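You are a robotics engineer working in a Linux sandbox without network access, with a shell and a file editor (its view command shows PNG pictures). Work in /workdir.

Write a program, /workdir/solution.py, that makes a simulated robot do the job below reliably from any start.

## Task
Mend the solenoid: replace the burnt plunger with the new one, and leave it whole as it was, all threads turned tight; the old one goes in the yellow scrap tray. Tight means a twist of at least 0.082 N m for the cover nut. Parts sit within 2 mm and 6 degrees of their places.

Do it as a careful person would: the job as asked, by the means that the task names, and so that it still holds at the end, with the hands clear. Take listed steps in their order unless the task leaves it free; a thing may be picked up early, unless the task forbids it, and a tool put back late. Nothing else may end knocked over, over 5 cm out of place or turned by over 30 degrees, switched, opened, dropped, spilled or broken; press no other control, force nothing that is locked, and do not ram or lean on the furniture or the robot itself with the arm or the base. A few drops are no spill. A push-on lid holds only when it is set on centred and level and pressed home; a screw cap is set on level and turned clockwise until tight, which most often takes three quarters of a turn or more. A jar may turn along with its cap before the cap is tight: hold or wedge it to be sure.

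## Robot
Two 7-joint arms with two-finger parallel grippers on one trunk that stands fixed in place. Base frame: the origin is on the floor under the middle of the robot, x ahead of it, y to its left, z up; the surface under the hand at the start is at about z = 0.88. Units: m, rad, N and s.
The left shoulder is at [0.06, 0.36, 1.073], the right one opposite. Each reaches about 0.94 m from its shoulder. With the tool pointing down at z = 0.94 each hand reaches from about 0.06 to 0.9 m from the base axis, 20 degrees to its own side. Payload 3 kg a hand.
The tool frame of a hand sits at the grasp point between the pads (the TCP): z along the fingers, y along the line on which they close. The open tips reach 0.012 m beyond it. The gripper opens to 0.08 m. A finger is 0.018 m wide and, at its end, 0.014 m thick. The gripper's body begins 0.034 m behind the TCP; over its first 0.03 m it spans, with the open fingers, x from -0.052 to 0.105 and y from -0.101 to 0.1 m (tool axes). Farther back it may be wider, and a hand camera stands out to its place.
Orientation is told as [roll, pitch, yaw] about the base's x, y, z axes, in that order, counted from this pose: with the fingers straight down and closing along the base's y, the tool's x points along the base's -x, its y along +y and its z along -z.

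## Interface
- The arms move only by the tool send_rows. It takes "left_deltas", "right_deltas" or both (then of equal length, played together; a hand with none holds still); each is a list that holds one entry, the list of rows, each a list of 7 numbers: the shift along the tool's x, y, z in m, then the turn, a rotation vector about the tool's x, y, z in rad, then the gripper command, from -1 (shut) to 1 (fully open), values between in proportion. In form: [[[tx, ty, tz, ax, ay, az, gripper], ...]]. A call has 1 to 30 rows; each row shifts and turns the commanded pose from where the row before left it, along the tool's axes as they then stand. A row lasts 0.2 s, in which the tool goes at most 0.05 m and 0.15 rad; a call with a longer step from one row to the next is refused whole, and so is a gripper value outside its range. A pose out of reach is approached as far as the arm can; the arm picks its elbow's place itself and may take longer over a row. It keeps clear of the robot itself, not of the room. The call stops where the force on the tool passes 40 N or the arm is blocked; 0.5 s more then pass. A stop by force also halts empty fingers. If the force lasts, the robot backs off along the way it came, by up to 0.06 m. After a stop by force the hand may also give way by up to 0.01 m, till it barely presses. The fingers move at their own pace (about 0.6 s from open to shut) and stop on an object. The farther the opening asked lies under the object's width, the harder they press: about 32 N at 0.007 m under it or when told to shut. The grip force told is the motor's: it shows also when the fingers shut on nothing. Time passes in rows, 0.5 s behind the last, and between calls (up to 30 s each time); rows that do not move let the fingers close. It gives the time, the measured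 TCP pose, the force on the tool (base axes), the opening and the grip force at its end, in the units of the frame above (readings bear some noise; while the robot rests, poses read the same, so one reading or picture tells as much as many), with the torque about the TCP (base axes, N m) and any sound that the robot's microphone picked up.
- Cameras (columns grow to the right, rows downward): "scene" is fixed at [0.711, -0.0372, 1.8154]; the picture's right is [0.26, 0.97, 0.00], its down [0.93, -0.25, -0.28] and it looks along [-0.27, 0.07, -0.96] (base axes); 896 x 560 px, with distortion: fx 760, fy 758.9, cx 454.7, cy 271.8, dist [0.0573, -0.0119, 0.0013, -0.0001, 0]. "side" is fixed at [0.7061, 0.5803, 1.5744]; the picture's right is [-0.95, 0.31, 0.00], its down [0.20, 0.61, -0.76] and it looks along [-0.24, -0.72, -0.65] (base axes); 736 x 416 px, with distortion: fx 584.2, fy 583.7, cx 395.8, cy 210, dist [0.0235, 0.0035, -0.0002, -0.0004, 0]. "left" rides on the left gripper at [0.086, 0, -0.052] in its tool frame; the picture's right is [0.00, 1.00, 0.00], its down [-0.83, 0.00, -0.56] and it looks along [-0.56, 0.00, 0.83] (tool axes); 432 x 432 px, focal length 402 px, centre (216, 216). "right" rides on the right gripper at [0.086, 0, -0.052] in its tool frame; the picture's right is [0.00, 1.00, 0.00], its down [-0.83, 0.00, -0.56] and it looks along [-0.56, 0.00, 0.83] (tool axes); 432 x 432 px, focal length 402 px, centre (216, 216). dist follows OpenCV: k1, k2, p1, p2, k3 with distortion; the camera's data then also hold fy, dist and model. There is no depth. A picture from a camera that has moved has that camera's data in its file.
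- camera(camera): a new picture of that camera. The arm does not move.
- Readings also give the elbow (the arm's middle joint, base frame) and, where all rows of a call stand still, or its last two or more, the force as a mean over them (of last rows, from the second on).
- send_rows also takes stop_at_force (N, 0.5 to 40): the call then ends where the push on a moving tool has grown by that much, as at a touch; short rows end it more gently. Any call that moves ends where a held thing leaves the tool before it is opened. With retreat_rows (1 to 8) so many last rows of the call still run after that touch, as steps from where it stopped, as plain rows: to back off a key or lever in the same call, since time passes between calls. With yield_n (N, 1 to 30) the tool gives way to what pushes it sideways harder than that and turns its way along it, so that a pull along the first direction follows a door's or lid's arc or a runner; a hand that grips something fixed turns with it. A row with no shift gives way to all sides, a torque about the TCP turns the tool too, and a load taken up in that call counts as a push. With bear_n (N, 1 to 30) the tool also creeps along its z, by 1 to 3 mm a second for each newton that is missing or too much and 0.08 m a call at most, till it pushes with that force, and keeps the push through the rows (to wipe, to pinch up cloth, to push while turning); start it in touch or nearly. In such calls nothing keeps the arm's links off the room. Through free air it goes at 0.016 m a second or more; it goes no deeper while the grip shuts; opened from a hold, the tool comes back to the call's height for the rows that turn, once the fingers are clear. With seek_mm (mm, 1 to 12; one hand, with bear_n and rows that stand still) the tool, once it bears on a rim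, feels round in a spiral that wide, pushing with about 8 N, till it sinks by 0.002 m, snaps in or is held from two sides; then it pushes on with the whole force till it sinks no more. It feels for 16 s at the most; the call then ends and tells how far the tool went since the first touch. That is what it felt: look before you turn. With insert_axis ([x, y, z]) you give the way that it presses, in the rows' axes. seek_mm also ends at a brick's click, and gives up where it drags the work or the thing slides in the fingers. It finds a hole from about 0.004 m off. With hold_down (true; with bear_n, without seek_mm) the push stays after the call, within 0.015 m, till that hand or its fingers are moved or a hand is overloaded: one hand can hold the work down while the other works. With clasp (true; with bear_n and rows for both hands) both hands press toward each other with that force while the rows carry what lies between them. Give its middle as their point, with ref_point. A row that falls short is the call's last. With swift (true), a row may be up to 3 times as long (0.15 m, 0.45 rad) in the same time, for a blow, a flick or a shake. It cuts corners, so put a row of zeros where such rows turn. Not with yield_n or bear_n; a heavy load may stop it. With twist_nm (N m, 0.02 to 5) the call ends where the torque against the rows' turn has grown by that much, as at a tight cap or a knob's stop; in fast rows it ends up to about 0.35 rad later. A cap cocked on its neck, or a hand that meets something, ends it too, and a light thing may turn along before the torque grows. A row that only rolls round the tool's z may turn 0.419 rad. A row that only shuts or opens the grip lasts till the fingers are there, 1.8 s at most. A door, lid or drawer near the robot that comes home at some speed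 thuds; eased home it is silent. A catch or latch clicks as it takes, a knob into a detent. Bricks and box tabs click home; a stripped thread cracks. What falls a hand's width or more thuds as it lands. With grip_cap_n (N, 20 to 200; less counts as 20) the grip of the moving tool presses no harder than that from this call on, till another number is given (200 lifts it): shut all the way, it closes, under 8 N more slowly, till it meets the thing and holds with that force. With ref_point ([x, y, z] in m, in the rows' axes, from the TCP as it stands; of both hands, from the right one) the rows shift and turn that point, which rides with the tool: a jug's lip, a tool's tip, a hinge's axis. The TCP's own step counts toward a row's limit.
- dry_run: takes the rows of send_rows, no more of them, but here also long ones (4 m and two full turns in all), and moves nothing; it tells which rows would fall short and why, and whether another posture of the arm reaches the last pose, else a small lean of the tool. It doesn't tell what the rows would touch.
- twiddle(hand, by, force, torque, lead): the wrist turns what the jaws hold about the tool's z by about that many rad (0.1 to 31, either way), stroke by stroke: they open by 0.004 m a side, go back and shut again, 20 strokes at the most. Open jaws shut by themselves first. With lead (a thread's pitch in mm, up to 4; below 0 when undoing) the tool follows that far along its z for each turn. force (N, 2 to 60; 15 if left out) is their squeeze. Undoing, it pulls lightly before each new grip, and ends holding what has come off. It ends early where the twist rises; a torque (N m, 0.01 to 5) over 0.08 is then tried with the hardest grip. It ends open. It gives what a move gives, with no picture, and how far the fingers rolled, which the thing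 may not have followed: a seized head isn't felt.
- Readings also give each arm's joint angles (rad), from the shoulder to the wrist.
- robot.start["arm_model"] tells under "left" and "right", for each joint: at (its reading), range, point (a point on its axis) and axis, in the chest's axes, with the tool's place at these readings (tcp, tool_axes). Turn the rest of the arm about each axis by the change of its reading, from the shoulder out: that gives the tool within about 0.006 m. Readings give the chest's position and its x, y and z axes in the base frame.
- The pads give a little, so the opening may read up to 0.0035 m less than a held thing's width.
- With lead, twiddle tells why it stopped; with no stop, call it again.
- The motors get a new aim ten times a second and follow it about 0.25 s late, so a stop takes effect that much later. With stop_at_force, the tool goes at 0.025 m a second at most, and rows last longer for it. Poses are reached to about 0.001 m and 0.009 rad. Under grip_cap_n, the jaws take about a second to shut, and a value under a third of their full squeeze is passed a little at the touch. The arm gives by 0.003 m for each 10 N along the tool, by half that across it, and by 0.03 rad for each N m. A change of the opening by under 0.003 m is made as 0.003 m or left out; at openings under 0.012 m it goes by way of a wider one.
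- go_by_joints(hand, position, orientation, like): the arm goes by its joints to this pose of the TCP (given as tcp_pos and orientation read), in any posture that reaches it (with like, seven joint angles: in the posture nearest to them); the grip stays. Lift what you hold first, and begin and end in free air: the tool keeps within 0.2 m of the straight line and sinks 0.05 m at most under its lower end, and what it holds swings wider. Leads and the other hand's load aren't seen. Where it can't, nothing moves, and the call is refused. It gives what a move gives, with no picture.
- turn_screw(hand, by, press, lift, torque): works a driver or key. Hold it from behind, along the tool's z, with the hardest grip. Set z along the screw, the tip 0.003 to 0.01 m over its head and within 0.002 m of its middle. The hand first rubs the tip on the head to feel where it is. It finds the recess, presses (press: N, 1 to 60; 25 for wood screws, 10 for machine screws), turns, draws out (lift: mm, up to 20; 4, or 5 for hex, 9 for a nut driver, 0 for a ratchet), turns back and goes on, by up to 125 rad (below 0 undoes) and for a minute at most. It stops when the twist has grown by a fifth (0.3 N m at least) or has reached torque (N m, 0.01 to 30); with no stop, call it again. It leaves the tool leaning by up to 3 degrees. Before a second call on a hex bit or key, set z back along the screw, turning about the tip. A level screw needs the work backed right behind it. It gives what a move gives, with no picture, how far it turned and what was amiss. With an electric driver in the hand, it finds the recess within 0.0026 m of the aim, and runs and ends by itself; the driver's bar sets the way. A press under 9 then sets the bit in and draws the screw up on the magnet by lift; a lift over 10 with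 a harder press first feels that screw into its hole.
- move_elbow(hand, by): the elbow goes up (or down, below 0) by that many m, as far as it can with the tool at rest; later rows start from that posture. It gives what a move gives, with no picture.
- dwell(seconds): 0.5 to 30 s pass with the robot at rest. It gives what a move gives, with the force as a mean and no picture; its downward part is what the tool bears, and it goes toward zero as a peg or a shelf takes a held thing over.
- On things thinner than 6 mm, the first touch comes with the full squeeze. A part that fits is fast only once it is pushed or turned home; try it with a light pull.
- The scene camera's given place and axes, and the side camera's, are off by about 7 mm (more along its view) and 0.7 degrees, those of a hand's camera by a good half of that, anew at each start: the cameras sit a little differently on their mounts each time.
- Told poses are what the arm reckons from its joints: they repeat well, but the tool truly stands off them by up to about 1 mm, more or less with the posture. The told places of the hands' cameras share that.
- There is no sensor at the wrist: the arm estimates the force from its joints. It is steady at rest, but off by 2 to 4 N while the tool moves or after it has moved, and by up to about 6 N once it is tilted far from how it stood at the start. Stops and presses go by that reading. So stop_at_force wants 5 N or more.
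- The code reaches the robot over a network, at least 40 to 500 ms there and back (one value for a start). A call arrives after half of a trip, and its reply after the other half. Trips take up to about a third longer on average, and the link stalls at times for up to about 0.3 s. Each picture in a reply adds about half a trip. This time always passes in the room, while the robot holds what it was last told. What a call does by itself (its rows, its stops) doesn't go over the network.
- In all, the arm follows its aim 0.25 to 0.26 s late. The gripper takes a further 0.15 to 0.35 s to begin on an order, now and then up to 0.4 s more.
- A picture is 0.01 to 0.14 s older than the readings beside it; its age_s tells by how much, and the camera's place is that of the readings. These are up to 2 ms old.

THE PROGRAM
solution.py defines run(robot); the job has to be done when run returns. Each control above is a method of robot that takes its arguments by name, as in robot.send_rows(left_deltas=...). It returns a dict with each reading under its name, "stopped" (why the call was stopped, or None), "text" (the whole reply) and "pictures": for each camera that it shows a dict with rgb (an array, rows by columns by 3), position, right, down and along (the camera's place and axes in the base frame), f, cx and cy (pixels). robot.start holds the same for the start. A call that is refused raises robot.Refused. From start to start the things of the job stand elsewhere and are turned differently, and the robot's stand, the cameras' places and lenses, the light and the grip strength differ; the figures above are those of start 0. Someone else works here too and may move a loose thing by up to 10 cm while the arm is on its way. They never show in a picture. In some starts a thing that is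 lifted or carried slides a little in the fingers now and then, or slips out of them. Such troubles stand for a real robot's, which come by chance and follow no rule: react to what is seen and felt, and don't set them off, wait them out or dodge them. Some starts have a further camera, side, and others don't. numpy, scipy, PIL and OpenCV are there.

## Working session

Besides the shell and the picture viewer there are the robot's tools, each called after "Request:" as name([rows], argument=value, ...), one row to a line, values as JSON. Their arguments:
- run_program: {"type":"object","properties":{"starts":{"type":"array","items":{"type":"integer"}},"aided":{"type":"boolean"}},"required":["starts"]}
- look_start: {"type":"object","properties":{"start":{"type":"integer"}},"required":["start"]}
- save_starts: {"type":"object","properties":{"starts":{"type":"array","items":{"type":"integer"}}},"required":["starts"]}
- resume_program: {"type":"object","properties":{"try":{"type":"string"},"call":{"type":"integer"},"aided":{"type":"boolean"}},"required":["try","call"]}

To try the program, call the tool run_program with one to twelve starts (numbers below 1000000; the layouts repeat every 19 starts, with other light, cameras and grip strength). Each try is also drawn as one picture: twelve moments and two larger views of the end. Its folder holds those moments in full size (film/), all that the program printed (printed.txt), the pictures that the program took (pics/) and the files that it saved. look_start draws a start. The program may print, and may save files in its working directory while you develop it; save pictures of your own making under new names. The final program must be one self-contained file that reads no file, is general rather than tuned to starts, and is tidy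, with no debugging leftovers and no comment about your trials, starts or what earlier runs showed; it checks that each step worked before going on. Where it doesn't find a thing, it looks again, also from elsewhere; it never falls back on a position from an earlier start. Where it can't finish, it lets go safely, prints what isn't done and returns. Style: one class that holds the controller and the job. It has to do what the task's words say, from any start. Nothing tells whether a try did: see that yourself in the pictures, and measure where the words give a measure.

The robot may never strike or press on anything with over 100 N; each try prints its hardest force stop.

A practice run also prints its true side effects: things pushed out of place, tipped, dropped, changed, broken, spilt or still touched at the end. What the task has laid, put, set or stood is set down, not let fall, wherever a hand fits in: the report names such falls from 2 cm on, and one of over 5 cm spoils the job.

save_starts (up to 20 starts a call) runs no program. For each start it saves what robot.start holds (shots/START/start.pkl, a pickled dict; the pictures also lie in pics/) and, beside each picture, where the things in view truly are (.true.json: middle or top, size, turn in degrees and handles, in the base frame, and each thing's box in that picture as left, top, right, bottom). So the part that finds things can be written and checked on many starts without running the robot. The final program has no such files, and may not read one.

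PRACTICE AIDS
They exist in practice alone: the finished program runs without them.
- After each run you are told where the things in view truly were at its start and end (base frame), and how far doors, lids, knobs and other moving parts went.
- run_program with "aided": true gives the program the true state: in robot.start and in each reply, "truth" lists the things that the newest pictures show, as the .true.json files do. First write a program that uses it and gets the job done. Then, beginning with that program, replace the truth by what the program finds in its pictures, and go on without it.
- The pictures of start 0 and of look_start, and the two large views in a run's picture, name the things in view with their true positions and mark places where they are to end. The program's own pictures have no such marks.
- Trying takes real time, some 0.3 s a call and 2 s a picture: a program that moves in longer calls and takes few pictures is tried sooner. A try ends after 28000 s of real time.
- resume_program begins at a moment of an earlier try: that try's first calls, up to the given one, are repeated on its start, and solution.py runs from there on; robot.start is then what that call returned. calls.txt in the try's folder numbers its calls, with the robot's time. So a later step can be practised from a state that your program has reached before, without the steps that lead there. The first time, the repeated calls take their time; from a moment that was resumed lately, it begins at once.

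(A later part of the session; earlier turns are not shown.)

View /workdir/my/m1.png

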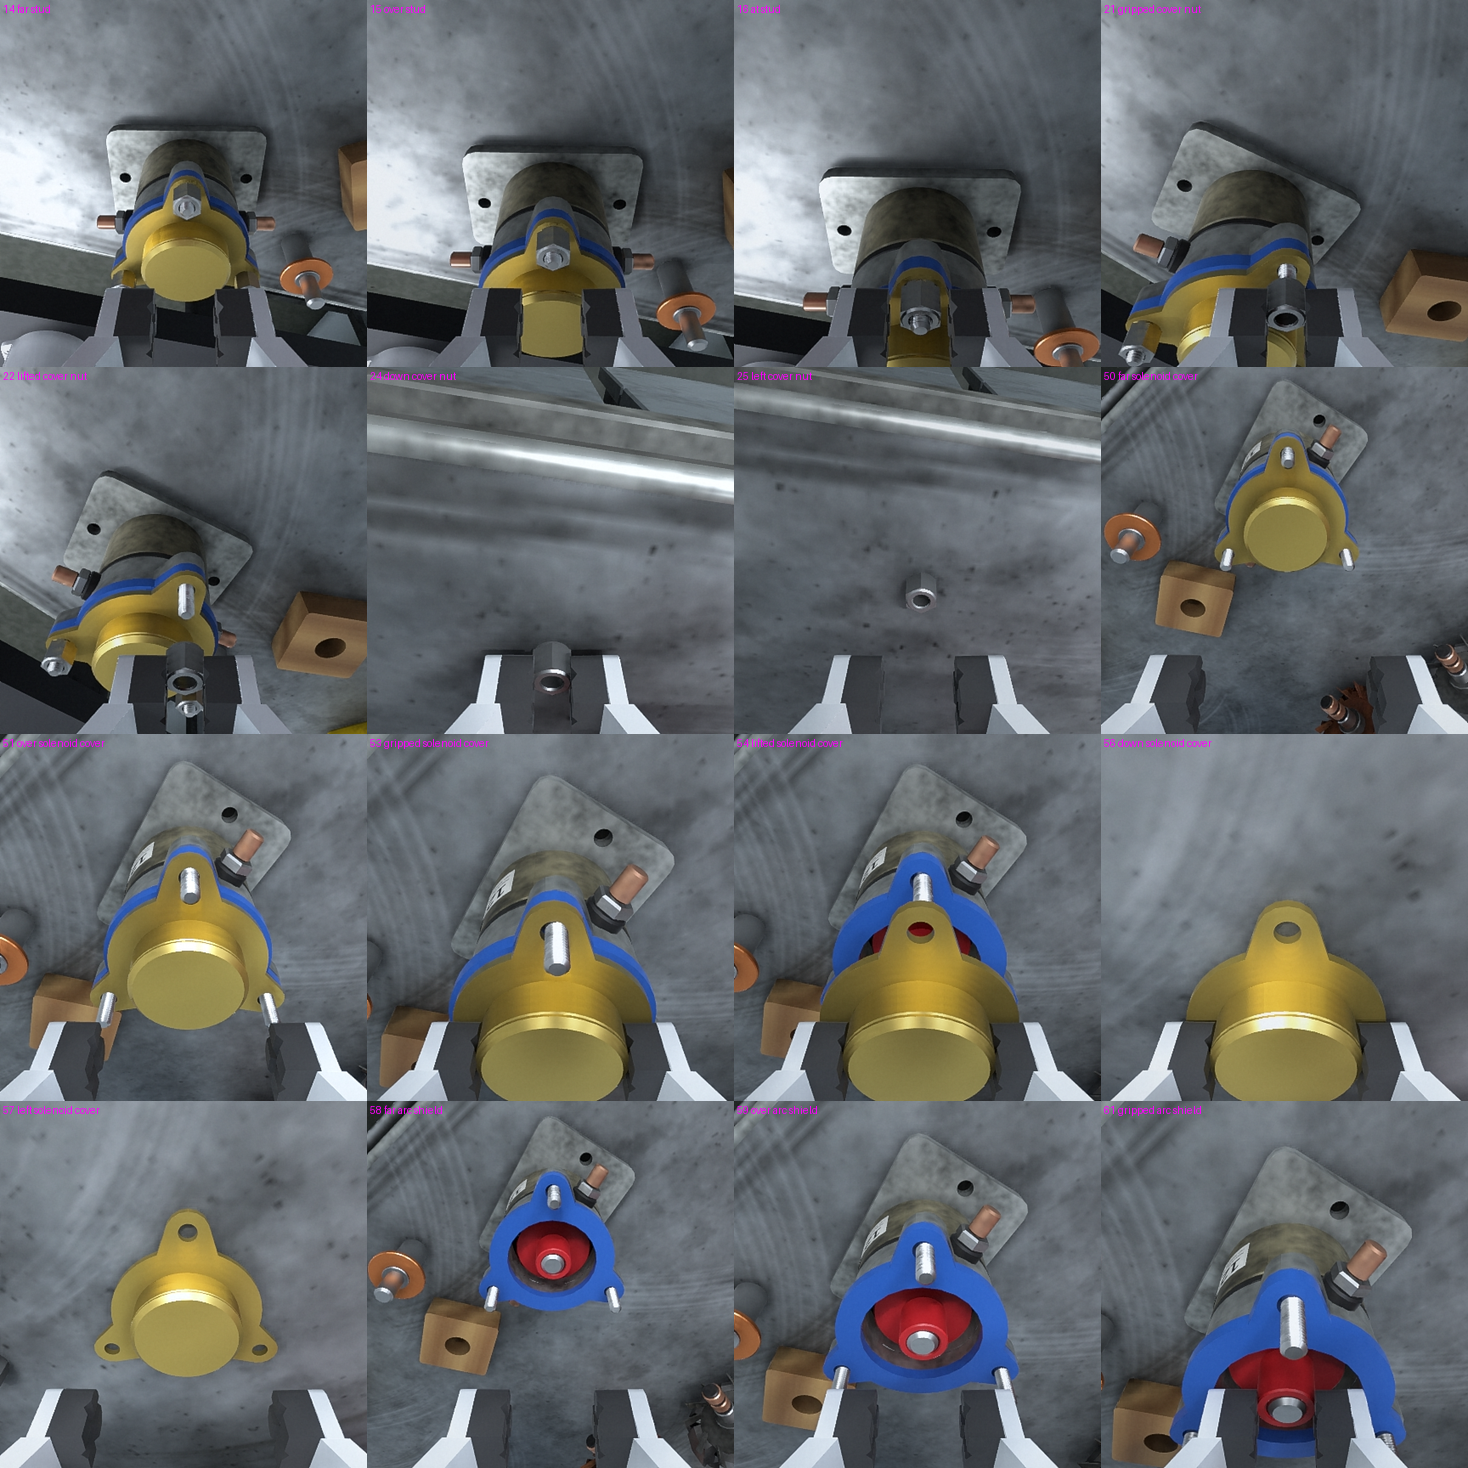

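View /workdir/my/m2.png

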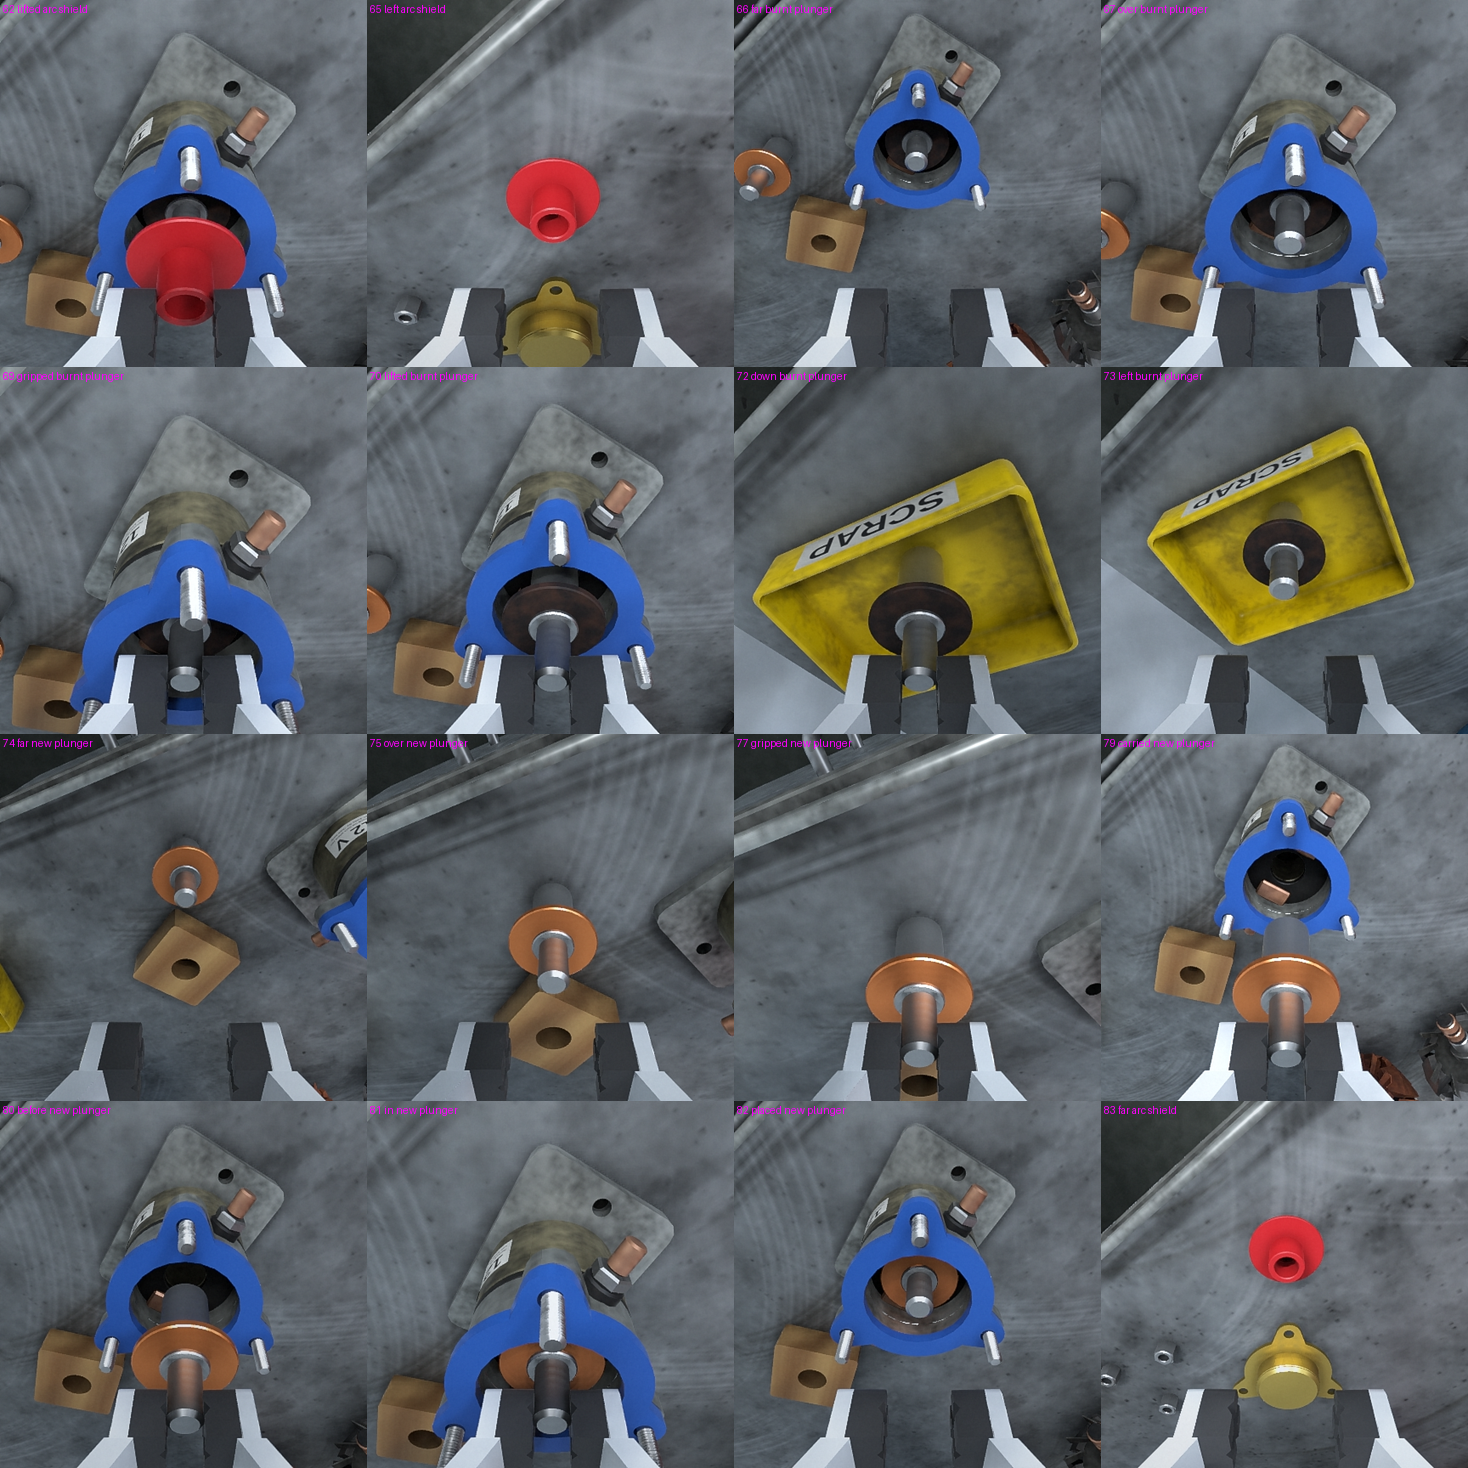

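View /workdir/my/m.png

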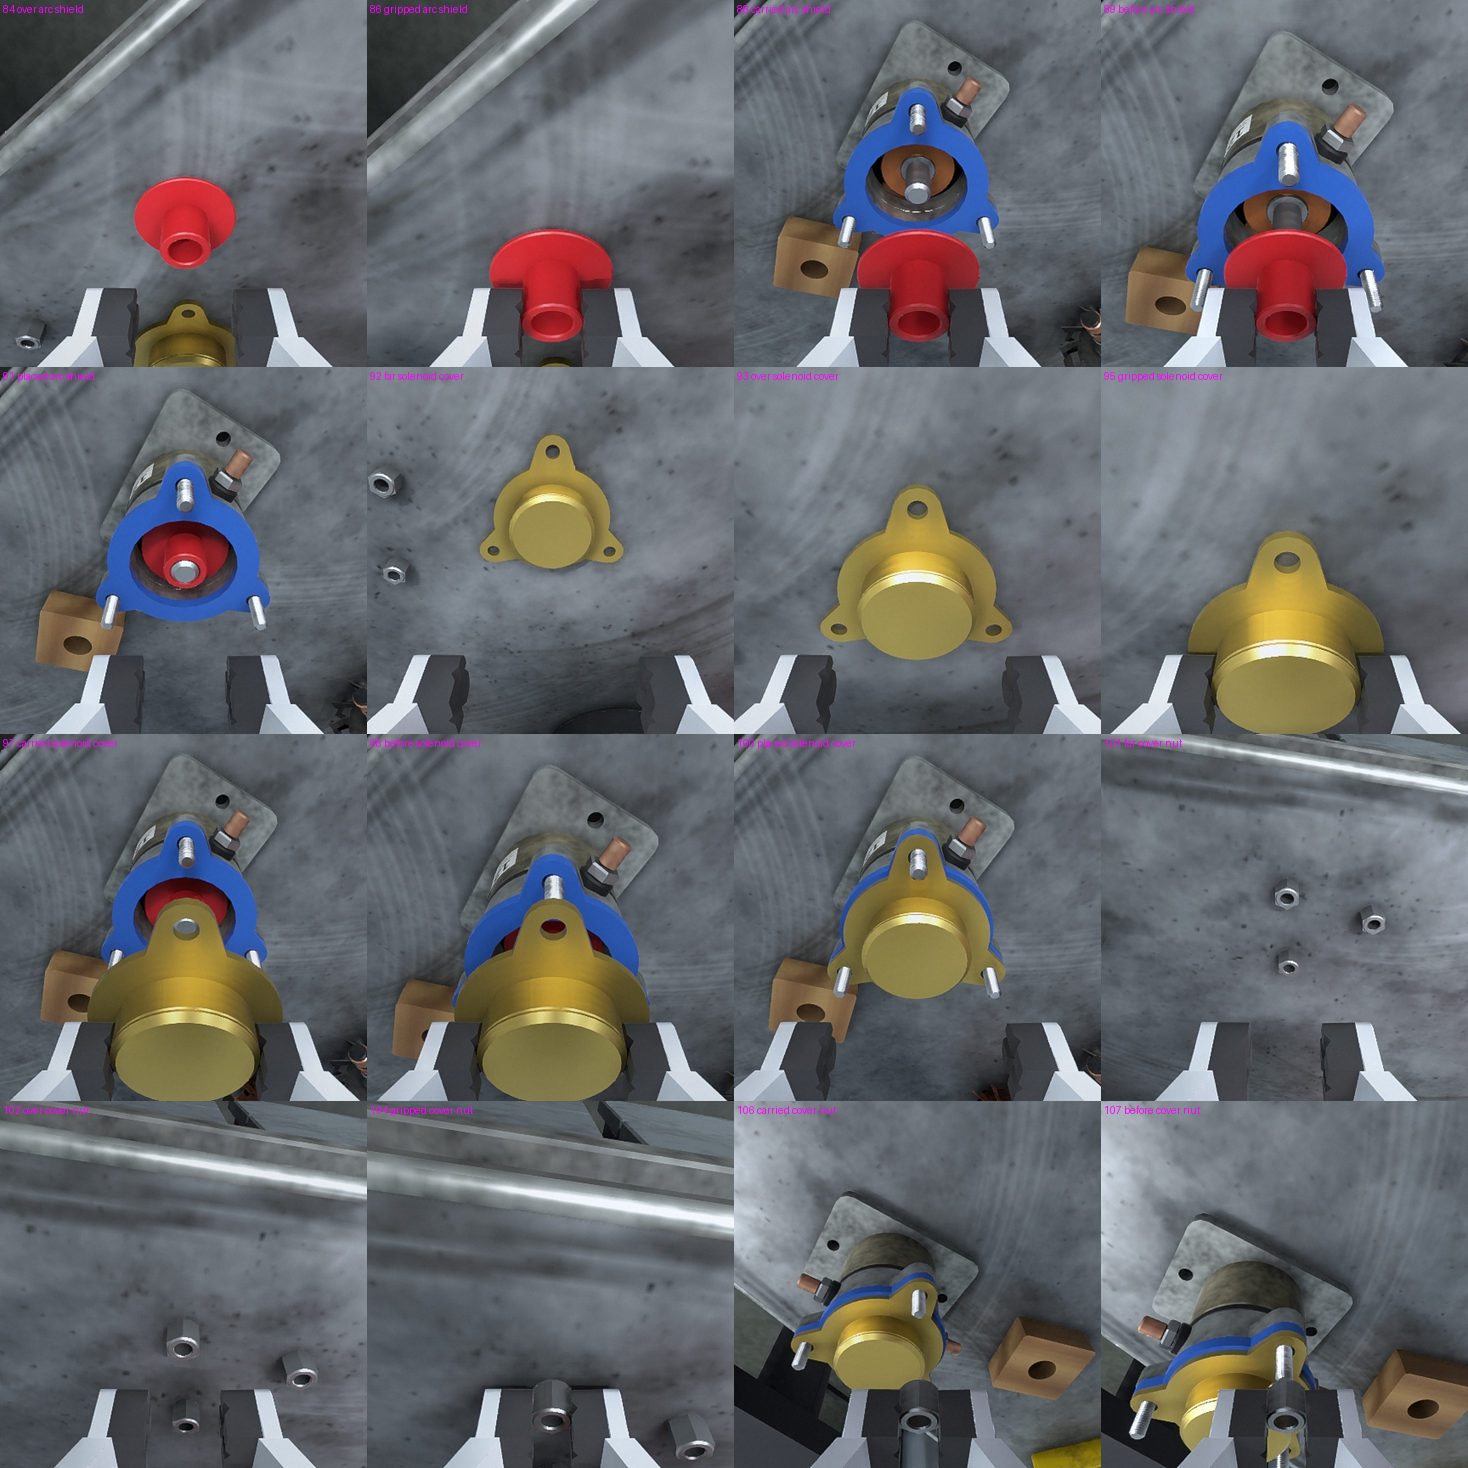

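```bash
cd /workdir && cat > zoom.py <<'E'
import sys,pickle,cv2,numpy as np
# zoom.py cols size run:idx:x0:y0:w ...
cols=int(sys.argv[1]); S=int(sys.argv[2]); C={}; out=[]
for a in sys.argv[3:]:
    r,i,x,y,w=a.split(':'); i,x,y,w=map(int,(i,x,y,w))
    if r not in C: C[r]=pickle.load(open(f'runs/{r}/log.pkl','rb'))
    im=C[r][i]['pic']['rgb'][y:y+w,x:x+w]
    im=cv2.resize(im,(S,S),interpolation=cv2.INTER_CUBIC).copy(); cv2.putText(im,f'{r[-7:]}:{i}',(3,12),0,0.45,(255,0,255)); out.append(im)
while len(out)%cols: out.append(out[0]*0)
cv2.imwrite('my/m.png',np.vstack([np.hstack(out[i:i+cols]) for i in range(0,len(out),cols)])[...,::-1])
E
python3 zoom.py 3 480 012_start12:57:95:110:240 012_start12:67:100:130:240 012_start12:84:150:195:135 012_start12:77:130:200:200 012_start12:102:180:255:70 012_start12:107:150:270:140 012_start12:4:90:60:270 012_start12:7:90:90:250 012_start12:16:120:232:200; python3 -c "
import pickle
log=pickle.load(open('runs/012_start12/log.pkl','rb'))
for t in log[83]['truth']+log[79]['truth']: print(t)
print({k:v for k,v in log[83]['pic'].items() if k!='rgb'}); print(log[83]['read'])
"
```

```text
{'name': 'solenoid body', 'centre': [0.601, 0.274, 0.927], 'size': [0.104, 0.082, 0.094], 'yaw': -68.0, 'tilt': 0, 'foot_top_z': [0.88, 0.974]}
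{'name': 'new plunger', 'centre': [0.596, 0.272, 0.931], 'size': [0.038, 0.038, 0.062], 'yaw': 150.0, 'tilt': 0, 'foot_top_z': [0.9, 0.962]}
{'name': 'arc shield', 'centre': [0.557, 0.593, 0.89], 'size': [0.042, 0.042, 0.02], 'yaw': -69.0, 'tilt': 0, 'foot_top_z': [0.88, 0.899]}
{'name': 'cover seal', 'centre': [0.602, 0.274, 0.954], 'size': [0.083, 0.08, 0.005], 'yaw': -68.0, 'tilt': 0, 'foot_top_z': [0.952, 0.957]}
{'name': 'solenoid cover', 'centre': [0.644, 0.536, 0.889], 'size': [0.082, 0.078, 0.018], 'yaw': -68.0, 'tilt': 0, 'foot_top_z': [0.88, 0.898]}
{'name': 'cover nut', 'centre': [0.557, 0.434, 0.885], 'size': [0.012, 0.014, 0.011], 'yaw': 159.0, 'tilt': 0, 'foot_top_z': [0.88, 0.891]}
{'name': 'cover nut', 'centre': [0.606, 0.442, 0.885], 'size': [0.012, 0.014, 0.011], 'yaw': 39.0, 'tilt': 0, 'foot_top_z': [0.88, 0.891]}
{'name': 'cover nut', 'centre': [0.567, 0.483, 0.885], 'size': [0.012, 0.014, 0.011], 'yaw': 105.0, 'tilt': 0, 'foot_top_z': [0.88, 0.891]}
{'name': 'yellow scrap tray', 'top': [0.592, -0.069, 0.884], 'size': [0.104, 0.08], 'yaw': -103.0}
{'name': 'upper middle drawer', 'centre': [0.641, 0.727, 0.736], 'handles': [[0.468, 0.727, 0.755]], 'moves': 'slides', 'axis': [-1.0, 0.0, 0.0], 'now': 0.0, 'shut_open': [0.0, 0.32]}
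{'name': 'pulley-up alternator', 'centre': [0.865, 0.43, 0.956], 'size': [0.2, 0.135, 0.152], 'yaw': -70.0, 'tilt': 0, 'foot_top_z': [0.88, 1.032]}
{'name': 'yellow scrap tray', 'centre': [0.592, -0.069, 0.894], 'size': [0.115, 0.09, 0.028], 'yaw': -103.0, 'tilt': 0, 'foot_top_z': [0.88, 0.908]}
{'name': 'bright rotor', 'centre': [0.863, 0.29, 0.929], 'size': [0.098, 0.098, 0.15], 'yaw': -90.0, 'tilt': 90, 'foot_top_z': [0.875, 0.982]}
{'name': 'solenoid body', 'centre': [0.601, 0.274, 0.927], 'size': [0.104, 0.082, 0.094], 'yaw': -68.0, 'tilt': 0, 'foot_top_z': [0.88, 0.974]}
{'name': 'new plunger', 'centre': [0.596, 0.271, 1.026], 'size': [0.038, 0.038, 0.062], 'yaw': 147.0, 'tilt': 0, 'foot_top_z': [0.995, 1.057]}
{'name': 'cover seal', 'centre': [0.602, 0.274, 0.954], 'size': [0.083, 0.08, 0.005], 'yaw': -68.0, 'tilt': 0, 'foot_top_z': [0.952, 0.957]}
{'name': 'solenoid cover', 'centre': [0.644, 0.536, 0.889], 'size': [0.082, 0.078, 0.018], 'yaw': -68.0, 'tilt': 0, 'foot_top_z': [0.88, 0.898]}
{'name': 'cover nut', 'centre': [0.557, 0.434, 0.885], 'size': [0.012, 0.014, 0.011], 'yaw': 159.0, 'tilt': 0, 'foot_top_z': [0.88, 0.891]}
{'name': 'cover nut', 'centre': [0.606, 0.442, 0.885], 'size': [0.012, 0.014, 0.011], 'yaw': 39.0, 'tilt': 0, 'foot_top_z': [0.88, 0.891]}
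{'name': 'cover nut', 'centre': [0.567, 0.483, 0.885], 'size': [0.012, 0.014, 0.011], 'yaw': 105.0, 'tilt': 0, 'foot_top_z': [0.88, 0.891]}
{'name': 'yellow scrap tray', 'top': [0.592, -0.069, 0.884], 'size': [0.104, 0.08], 'yaw': -103.0}
{'name': 'wooden plunger block', 'centre': [0.638, 0.135, 0.891], 'size': [0.059, 0.059, 0.022], 'yaw': -55.0, 'tilt': 0, 'foot_top_z': [0.88, 0.902]}
{'name': 'bright rotor', 'centre': [0.863, 0.29, 0.929], 'size': [0.098, 0.098, 0.15], 'yaw': -90.0, 'tilt': 90, 'foot_top_z': [0.875, 0.982]}
{'name': 'rusty rotor', 'centre': [0.863, 0.17, 0.929], 'size': [0.098, 0.098, 0.15], 'yaw': -90.0, 'tilt': 90, 'foot_top_z': [0.875, 0.982]}
{'name': 'pulley-up alternator', 'centre': [0.865, 0.43, 0.956], 'size': [0.2, 0.135, 0.152], 'yaw': -70.0, 'tilt': 0, 'foot_top_z': [0.88, 1.032]}
{'name': 'upper right drawer', 'centre': [0.641, 0.202, 0.736], 'handles': [[0.468, 0.202, 0.755]], 'moves': 'slides', 'axis': [-1.0, 0.0, 0.0], 'now': 0.0, 'shut_open': [0.0, 0.32]}
{'name': 'yellow scrap tray', 'centre': [0.592, -0.069, 0.894], 'size': [0.115, 0.09, 0.028], 'yaw': -103.0, 'tilt': 0, 'foot_top_z': [0.88, 0.908]}
{'position': array([0.4879, 0.6457, 1.0456]), 'right': array([0.6147, 0.7887, 0.0036]), 'down': array([ 0.6519, -0.5106,  0.5607]), 'along': array([ 0.4441, -0.3423, -0.8281]), 'f': 401.8, 'cx': 216.0, 'cy': 216.0, 'age_s': 0.111}
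{'stopped': None, 'time': 542.9, 'left_tcp_pos': [0.5562, 0.5934, 0.9934], 'left_orientation': [0.004, 0.002, -0.662], 'left_contact_force': [-0.3, 1.0, 0.5], 'left_ft_torque': [-0.26, 0.01, 0.2], 'left_finger_gap': 0.03, 'left_grip_force': 0.0, 'left_joint angles': [-0.222, 0.093, -0.22, 2.168, 0.023, 0.881, -1.117], 'left_elbow': [0.1631, 0.4019, 1.3801], 'right_tcp_pos': [0.4195, -0.2801, 1.2196], 'right_orientation': [0.0, 0.0, 0.0], 'right_contact_force': [0.1, 0.1, -0.5], 'right_ft_torque': [0.04, 0.05, -0.21], 'right_finger_gap': 0.08, 'right_grip_force': 0.1, 'right_joint angles': [0.387, -0.604, -0.124, 2.262, -0.072, 1.48, 0.291], 'right_elbow': [-0.0398, -0.4119, 1.3799], "left joints allow a turn about the tool's z of": [2.443, -3.142], 'chest position': [-0.0, -0.0, 1.073], 'chest axes': [[1.0, 0.0, 0.0001], [0.0, 1.0, 0.0], [-0.0001, 0.0, 1.0]]}
```

View /workdir/my/m.png

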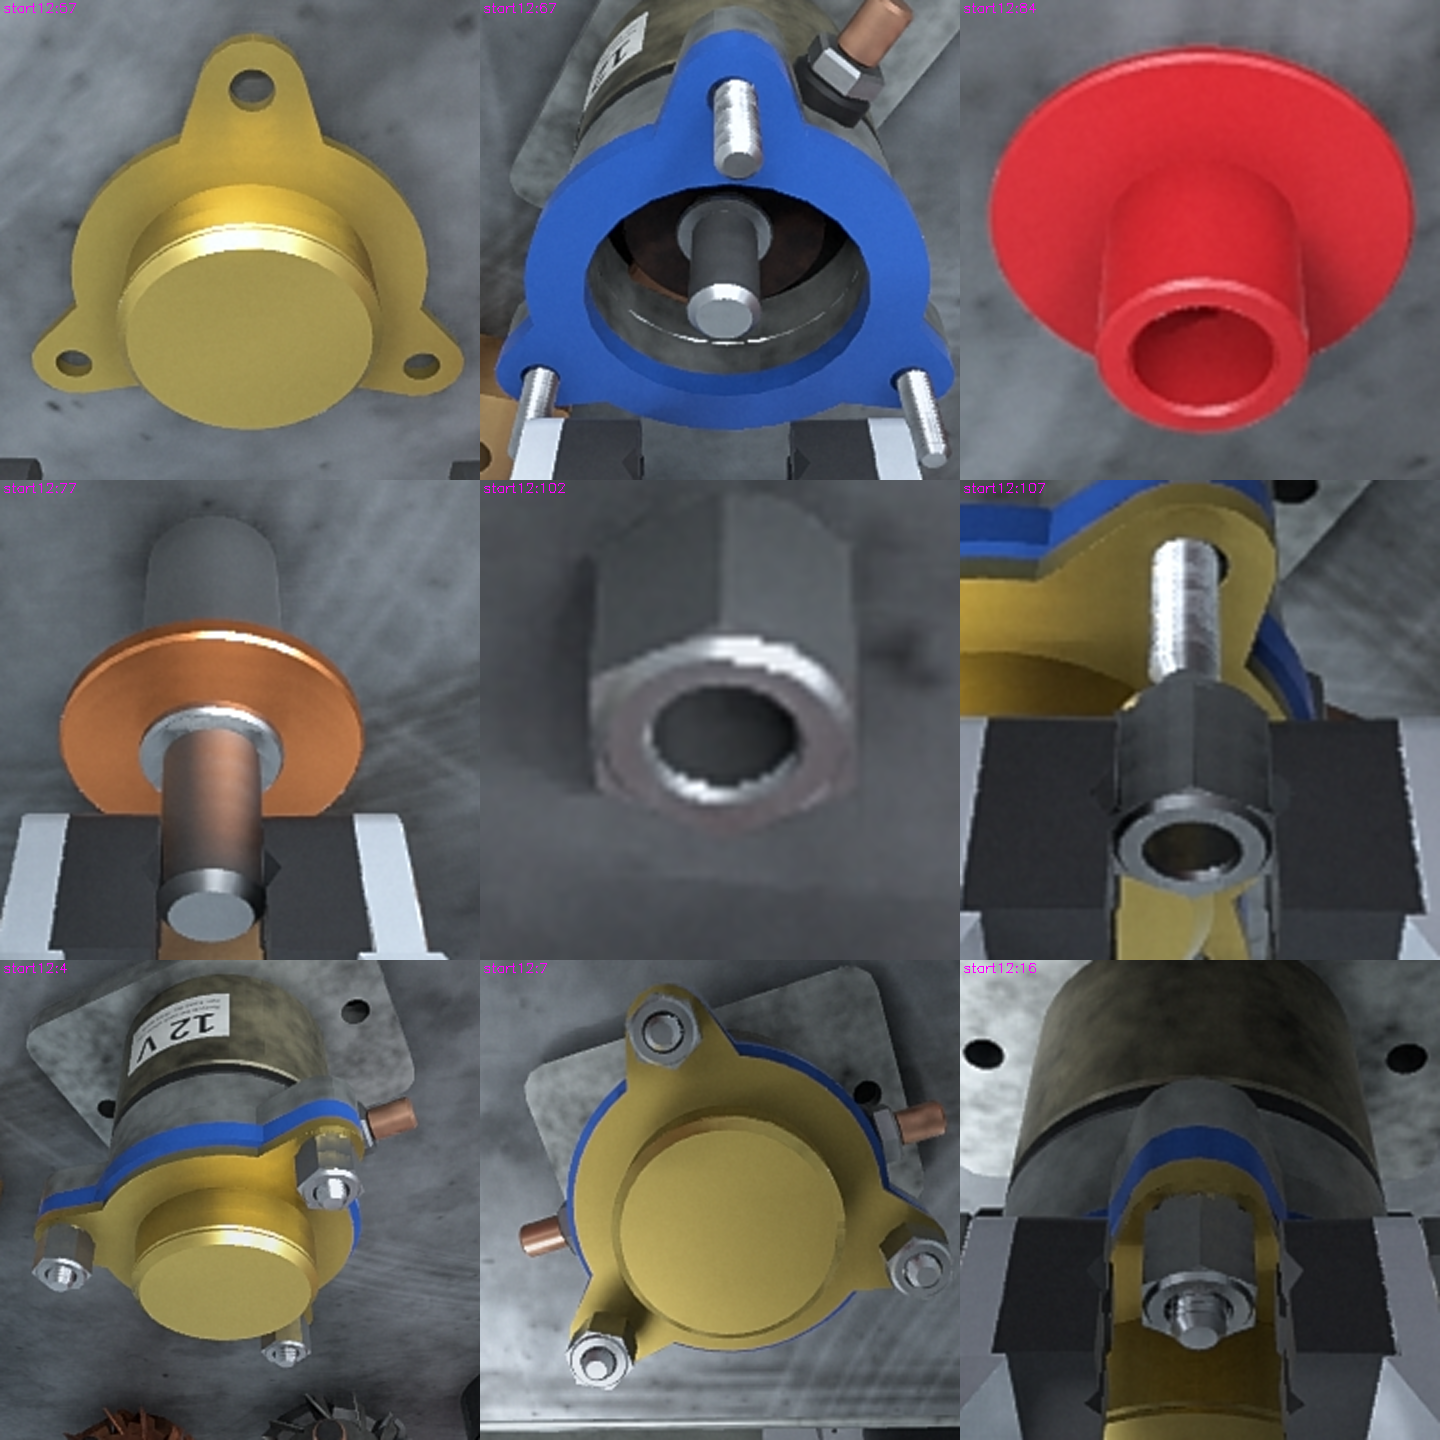

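```bash
mkdir -p /workdir/v && cd /workdir/v && cat > vis0.py <<'E'
import numpy as np, cv2, pickle, glob
from types import SimpleNamespace as NS
from scipy.spatial.transform import Rotation as Rot
MM=1e-3; STUD_R=38.5
R0=np.diag([-1.,1.,-1.])
def unit(a): return np.stack([np.cos(a),np.sin(a)],-1)
def circle(r,at=(0,0)): return r*unit(np.linspace(0,2*np.pi,int(np.clip(3*r,20,72)),endpoint=False))+at
def lugged(r,tip,taper):
    a=np.linspace(0,2*np.pi,1441); off=(a+np.pi/3)%(2*np.pi/3)-np.pi/3
    side=np.linspace(-1,1,61)*np.radians(90-taper)
    reach=((STUD_R*np.cos(side)+tip)/np.maximum(np.cos(off[:,None]-side),1e-6)).min(1)
    p=np.maximum(r,reach)[:,None]*unit(a)
    s=np.r_[0,np.cumsum(np.linalg.norm(np.diff(p,axis=0),axis=1))]; t=np.linspace(0,s[-1],150,endpoint=False)
    return np.c_[np.interp(t,s,p[:,0]),np.interp(t,s,p[:,1])]
def solid(colour,z0,z1,*loops):
    return NS(colour=colour,z=(z0*MM,z1*MM),loops=[l[::-1 if i else 1]*MM for i,l in enumerate(loops)])
STUDS=STUD_R*unit(np.arange(3)*2*np.pi/3)
# hue, hue tolerance, least saturation, opponent weights
COL={'blue':(220,20,.45,(-1,0,1)),'gold':(48,12,.35,(.5,.5,-1)),'red':(356,14,.5,(1,-.5,-.5)),'orange':(24,10,.45,(1,0,-1)),'yellow':(52,10,.7,(.5,.5,-1))}
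def view(e,cal=np.zeros(6)):
    p=e['pic']; v=NS(f=p['f'],c=np.array([p['cx'],p['cy']])-.5,maps={},tag=e['tag'],truth=e['truth'],raw=p['rgb'])
    U,_,W=np.linalg.svd(np.c_[p['right'],p['down'],p['along']]); v.R0=U@W; v.C0=np.array(p['position'],float)
    h=e['cam']
    if h!='scene':
        r,pi,y=e['read'][h+'_orientation']; v.tR=Rot.from_euler('xyz',[r,pi,y]).as_matrix()@R0; v.tp=np.array(e['read'][h+'_tcp_pos']); v.gap=e['read'][h+'_finger_gap']
    im=p['rgb'].astype(np.float32); px=im[::4,::4].reshape(-1,3); px=px[(px.min(1)>40)&(px.max(1)<235)&(px.min(1)>.7*px.max(1))]
    g=np.median(px/px.mean(1,keepdims=True),0); v.im=im/g; v.g=g
    setcal(v,cal); return v
def setcal(v,cal):
    v.C=v.C0+v.R0@cal[:3]; v.R=v.R0@Rot.from_rotvec(cal[3:6]).as_matrix()
def proj(v,P):
    X=(P-v.C)@v.R; return v.f*X[...,:2]/np.maximum(X[...,2:],1e-3)+v.c
def back(v,u,z):
    d=np.concatenate([(np.asarray(u,float)-v.c)/v.f,np.ones(np.shape(u)[:-1]+(1,))],-1)@v.R.T
    return v.C+d*((z-v.C[2])/d[...,2:])
def maps(v,c):
    if c not in v.maps:
        hue,tol,sat,w=COL[c]; im=cv2.GaussianBlur(v.im,(0,0),.7)
        H,S,V=cv2.split(cv2.cvtColor(im/255,cv2.COLOR_RGB2HSV))
        m=np.clip((tol-np.abs((H-hue+180)%360-180))/4+.5,0,1)*np.clip((S-sat)/.15+.5,0,1)*np.clip((V-.08)/.06,0,1)
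        v.maps[c]=(m.astype(np.float32),(im@np.float32(w)))
    return v.maps[c]
def sample(im,u):
    u=np.float32(u); s=u.shape[:-1]; u=u.reshape(s[0],-1,2)
    return cv2.remap(im,u,None,cv2.INTER_LINEAR,borderMode=cv2.BORDER_REPLICATE).reshape(s)
def lift(l,z): return np.c_[l,np.full(len(l),z)]
def fingers(v):
    out=[]
    for s in (-1,1):
        out.append(np.array([[x,s*(v.gap/2+y),z] for x in(-.0105,.0105) for y,z in((-.001,.0135),(.016,.0135),(-.001,-.03),(.03,-.03))])@v.tR.T+v.tp)
    return out
def edges(v,model,R,t,hide=()):
    ids=np.zeros(v.im.shape[:2],np.uint8); eye=(v.C-t)@R
    px=lambda P:np.int32(np.round(proj(v,P@R.T+t)*16))
    for k,s in enumerate(model,1):
        for l in s.loops:
            a,b=px(lift(l,s.z[0])),px(lift(l,s.z[1]))
            for q in np.stack([a,np.roll(a,1,0),np.roll(b,1,0),b],1): cv2.fillConvexPoly(ids,q,k,8,4)
        cv2.fillPoly(ids,[px(lift(l,s.z[1])) for l in s.loops],k,8,4)
    for h in list(hide)+(fingers(v) if hasattr(v,'gap') else []): cv2.fillConvexPoly(ids,cv2.convexHull(np.int32(proj(v,h))),255)
    cols=np.array(['table']+[s.colour for s in model]+['hidden']*(255-len(model)))
    out=[]
    for k,s in enumerate(model,1):
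        if s.colour not in COL: continue
        for li,l in enumerate(s.loops):
            T=np.roll(l,-1,0)-np.roll(l,1,0); T/=np.linalg.norm(T,axis=1,keepdims=True); N=lift(np.c_[T[:,1],-T[:,0]],0)
            facing=((eye[:2]-l)*N[:,:2]).sum(1)>0
            P=np.c_[l,np.where(facing,s.z[0],s.z[1])]
            u=proj(v,P@R.T+t); d=proj(v,(P+lift(T,0)*1e-4)@R.T+t)-u; n=np.c_[d[:,1],-d[:,0]]/np.linalg.norm(d,axis=1,keepdims=True)
            n*=np.sign(((proj(v,(P+N*1e-4)@R.T+t)-u)*n).sum(1))[:,None]
            ok=((u>5)&(u<np.array(ids.shape[::-1])-6)).all(1)
            at=lambda o:ids[tuple(np.clip(np.int32(np.round(u+o*n)),0,np.array(ids.shape[::-1])-1).T[::-1])]
            i,o,o2=at(-1.5),at(1.7),at(3.5)
            ok&=(i==k)&(o<k)&(cols[o]!=s.colour)&(o2<k)&(cols[o2]!=s.colour)
            if ok.any(): out.append(NS(colour=s.colour,P=P[ok],u=u[ok],n=n[ok],key=(k,li),idx=np.flatnonzero(ok),facing=facing[ok]))
    return out
def search(v,e,L):
    m,f=maps(v,e.colour); s=np.arange(-L-2,L+2.01,.5); U=e.u[:,None]+s[:,None]*e.n[:,None]
    M,F=sample(m,U),sample(f,U)
    g=(F[:,2:-6]-F[:,6:-2]); sc=g*M[:,:-8]*(1.15-M[:,8:])*np.exp(-.5*(s[4:-4]/(L+1))**2)
    j=np.clip(sc.argmax(1),1,sc.shape[1]-2); r=np.arange(len(j))
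    ok=sc[r,j]>4
    for _ in range(2): j=np.clip(j+(g[r,j+1]>g[r,j])*1-(g[r,j-1]>g[r,j])*1,1,sc.shape[1]-2)
    a,b,c=g[r,j-1],g[r,j],g[r,j+1]; ok&=(b>=a)&(b>=c)
    return s[4:-4][j]+.25*np.clip((a-c)/np.minimum(a-2*b+c,-1e-6),-1,1),ok
def draw(v,E,sc=2):
    im=cv2.resize(v.raw,None,fx=sc,fy=sc,interpolation=cv2.INTER_CUBIC)
    for e in E:
        for u in e.u: cv2.circle(im,tuple(np.int32((u+.5)*sc)),1,(255,0,255),-1)
    return im
def mont(ims,cols,name='../my/m.png'):
    ims=list(ims)
    while len(ims)%cols: ims.append(ims[0]*0)
    cv2.imwrite(name,np.vstack([np.hstack(ims[i:i+cols]) for i in range(0,len(ims),cols)])[...,::-1])
def load(r): return pickle.load(open(f'/workdir/runs/{r}/log.pkl','rb'))
def tr(e,name): return [t for t in e['truth'] if t['name']==name and 'centre' in t]
def Rz(a): return Rot.from_rotvec([0,0,a]).as_matrix()
E
cat > g1.py <<'E'
from vis0 import *
from scipy.optimize import least_squares
D0=dict(sr=32.,st=7.5,stp=15.,sz0=72.,cr=31.,ct=7.,ctp=15.,cz1=80.,dr=22.,dz=93.,dr2=20.)
def closed(D):
    return [solid('grey',62,D['sz0'],lugged(31.5,7,15)),solid('blue',D['sz0'],77,lugged(D['sr'],D['st'],D['stp'])),solid('gold',77,D['cz1'],lugged(D['cr'],D['ct'],D['ctp'])),
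      *[solid('grey',80,91,circle(7.2,s)) for s in STUDS],*[solid('grey',91,94,circle(3.2,s)) for s in STUDS],solid('gold',80,D['dz'],circle(D['dr'])),solid('gold',D['dz'],95,circle(D['dr2']))]
if __name__=='__main__':
  ims=[]
  for r in ['012_start12','012_start0','012_start3','012_start6']:
    log=load(r); t=tr(log[1],'solenoid body')[0]; a=np.radians(t['yaw']+90); c=np.r_[np.array(t['centre'][:2])-.0052*unit(a),.88]
    for i in (2,3,6):
        v=view(log[i]); ims.append(draw(v,edges(v,closed(D0),Rz(a),c),1))
  mont(ims,4)
E
python3 g1.py
```

```text
(no output)
```

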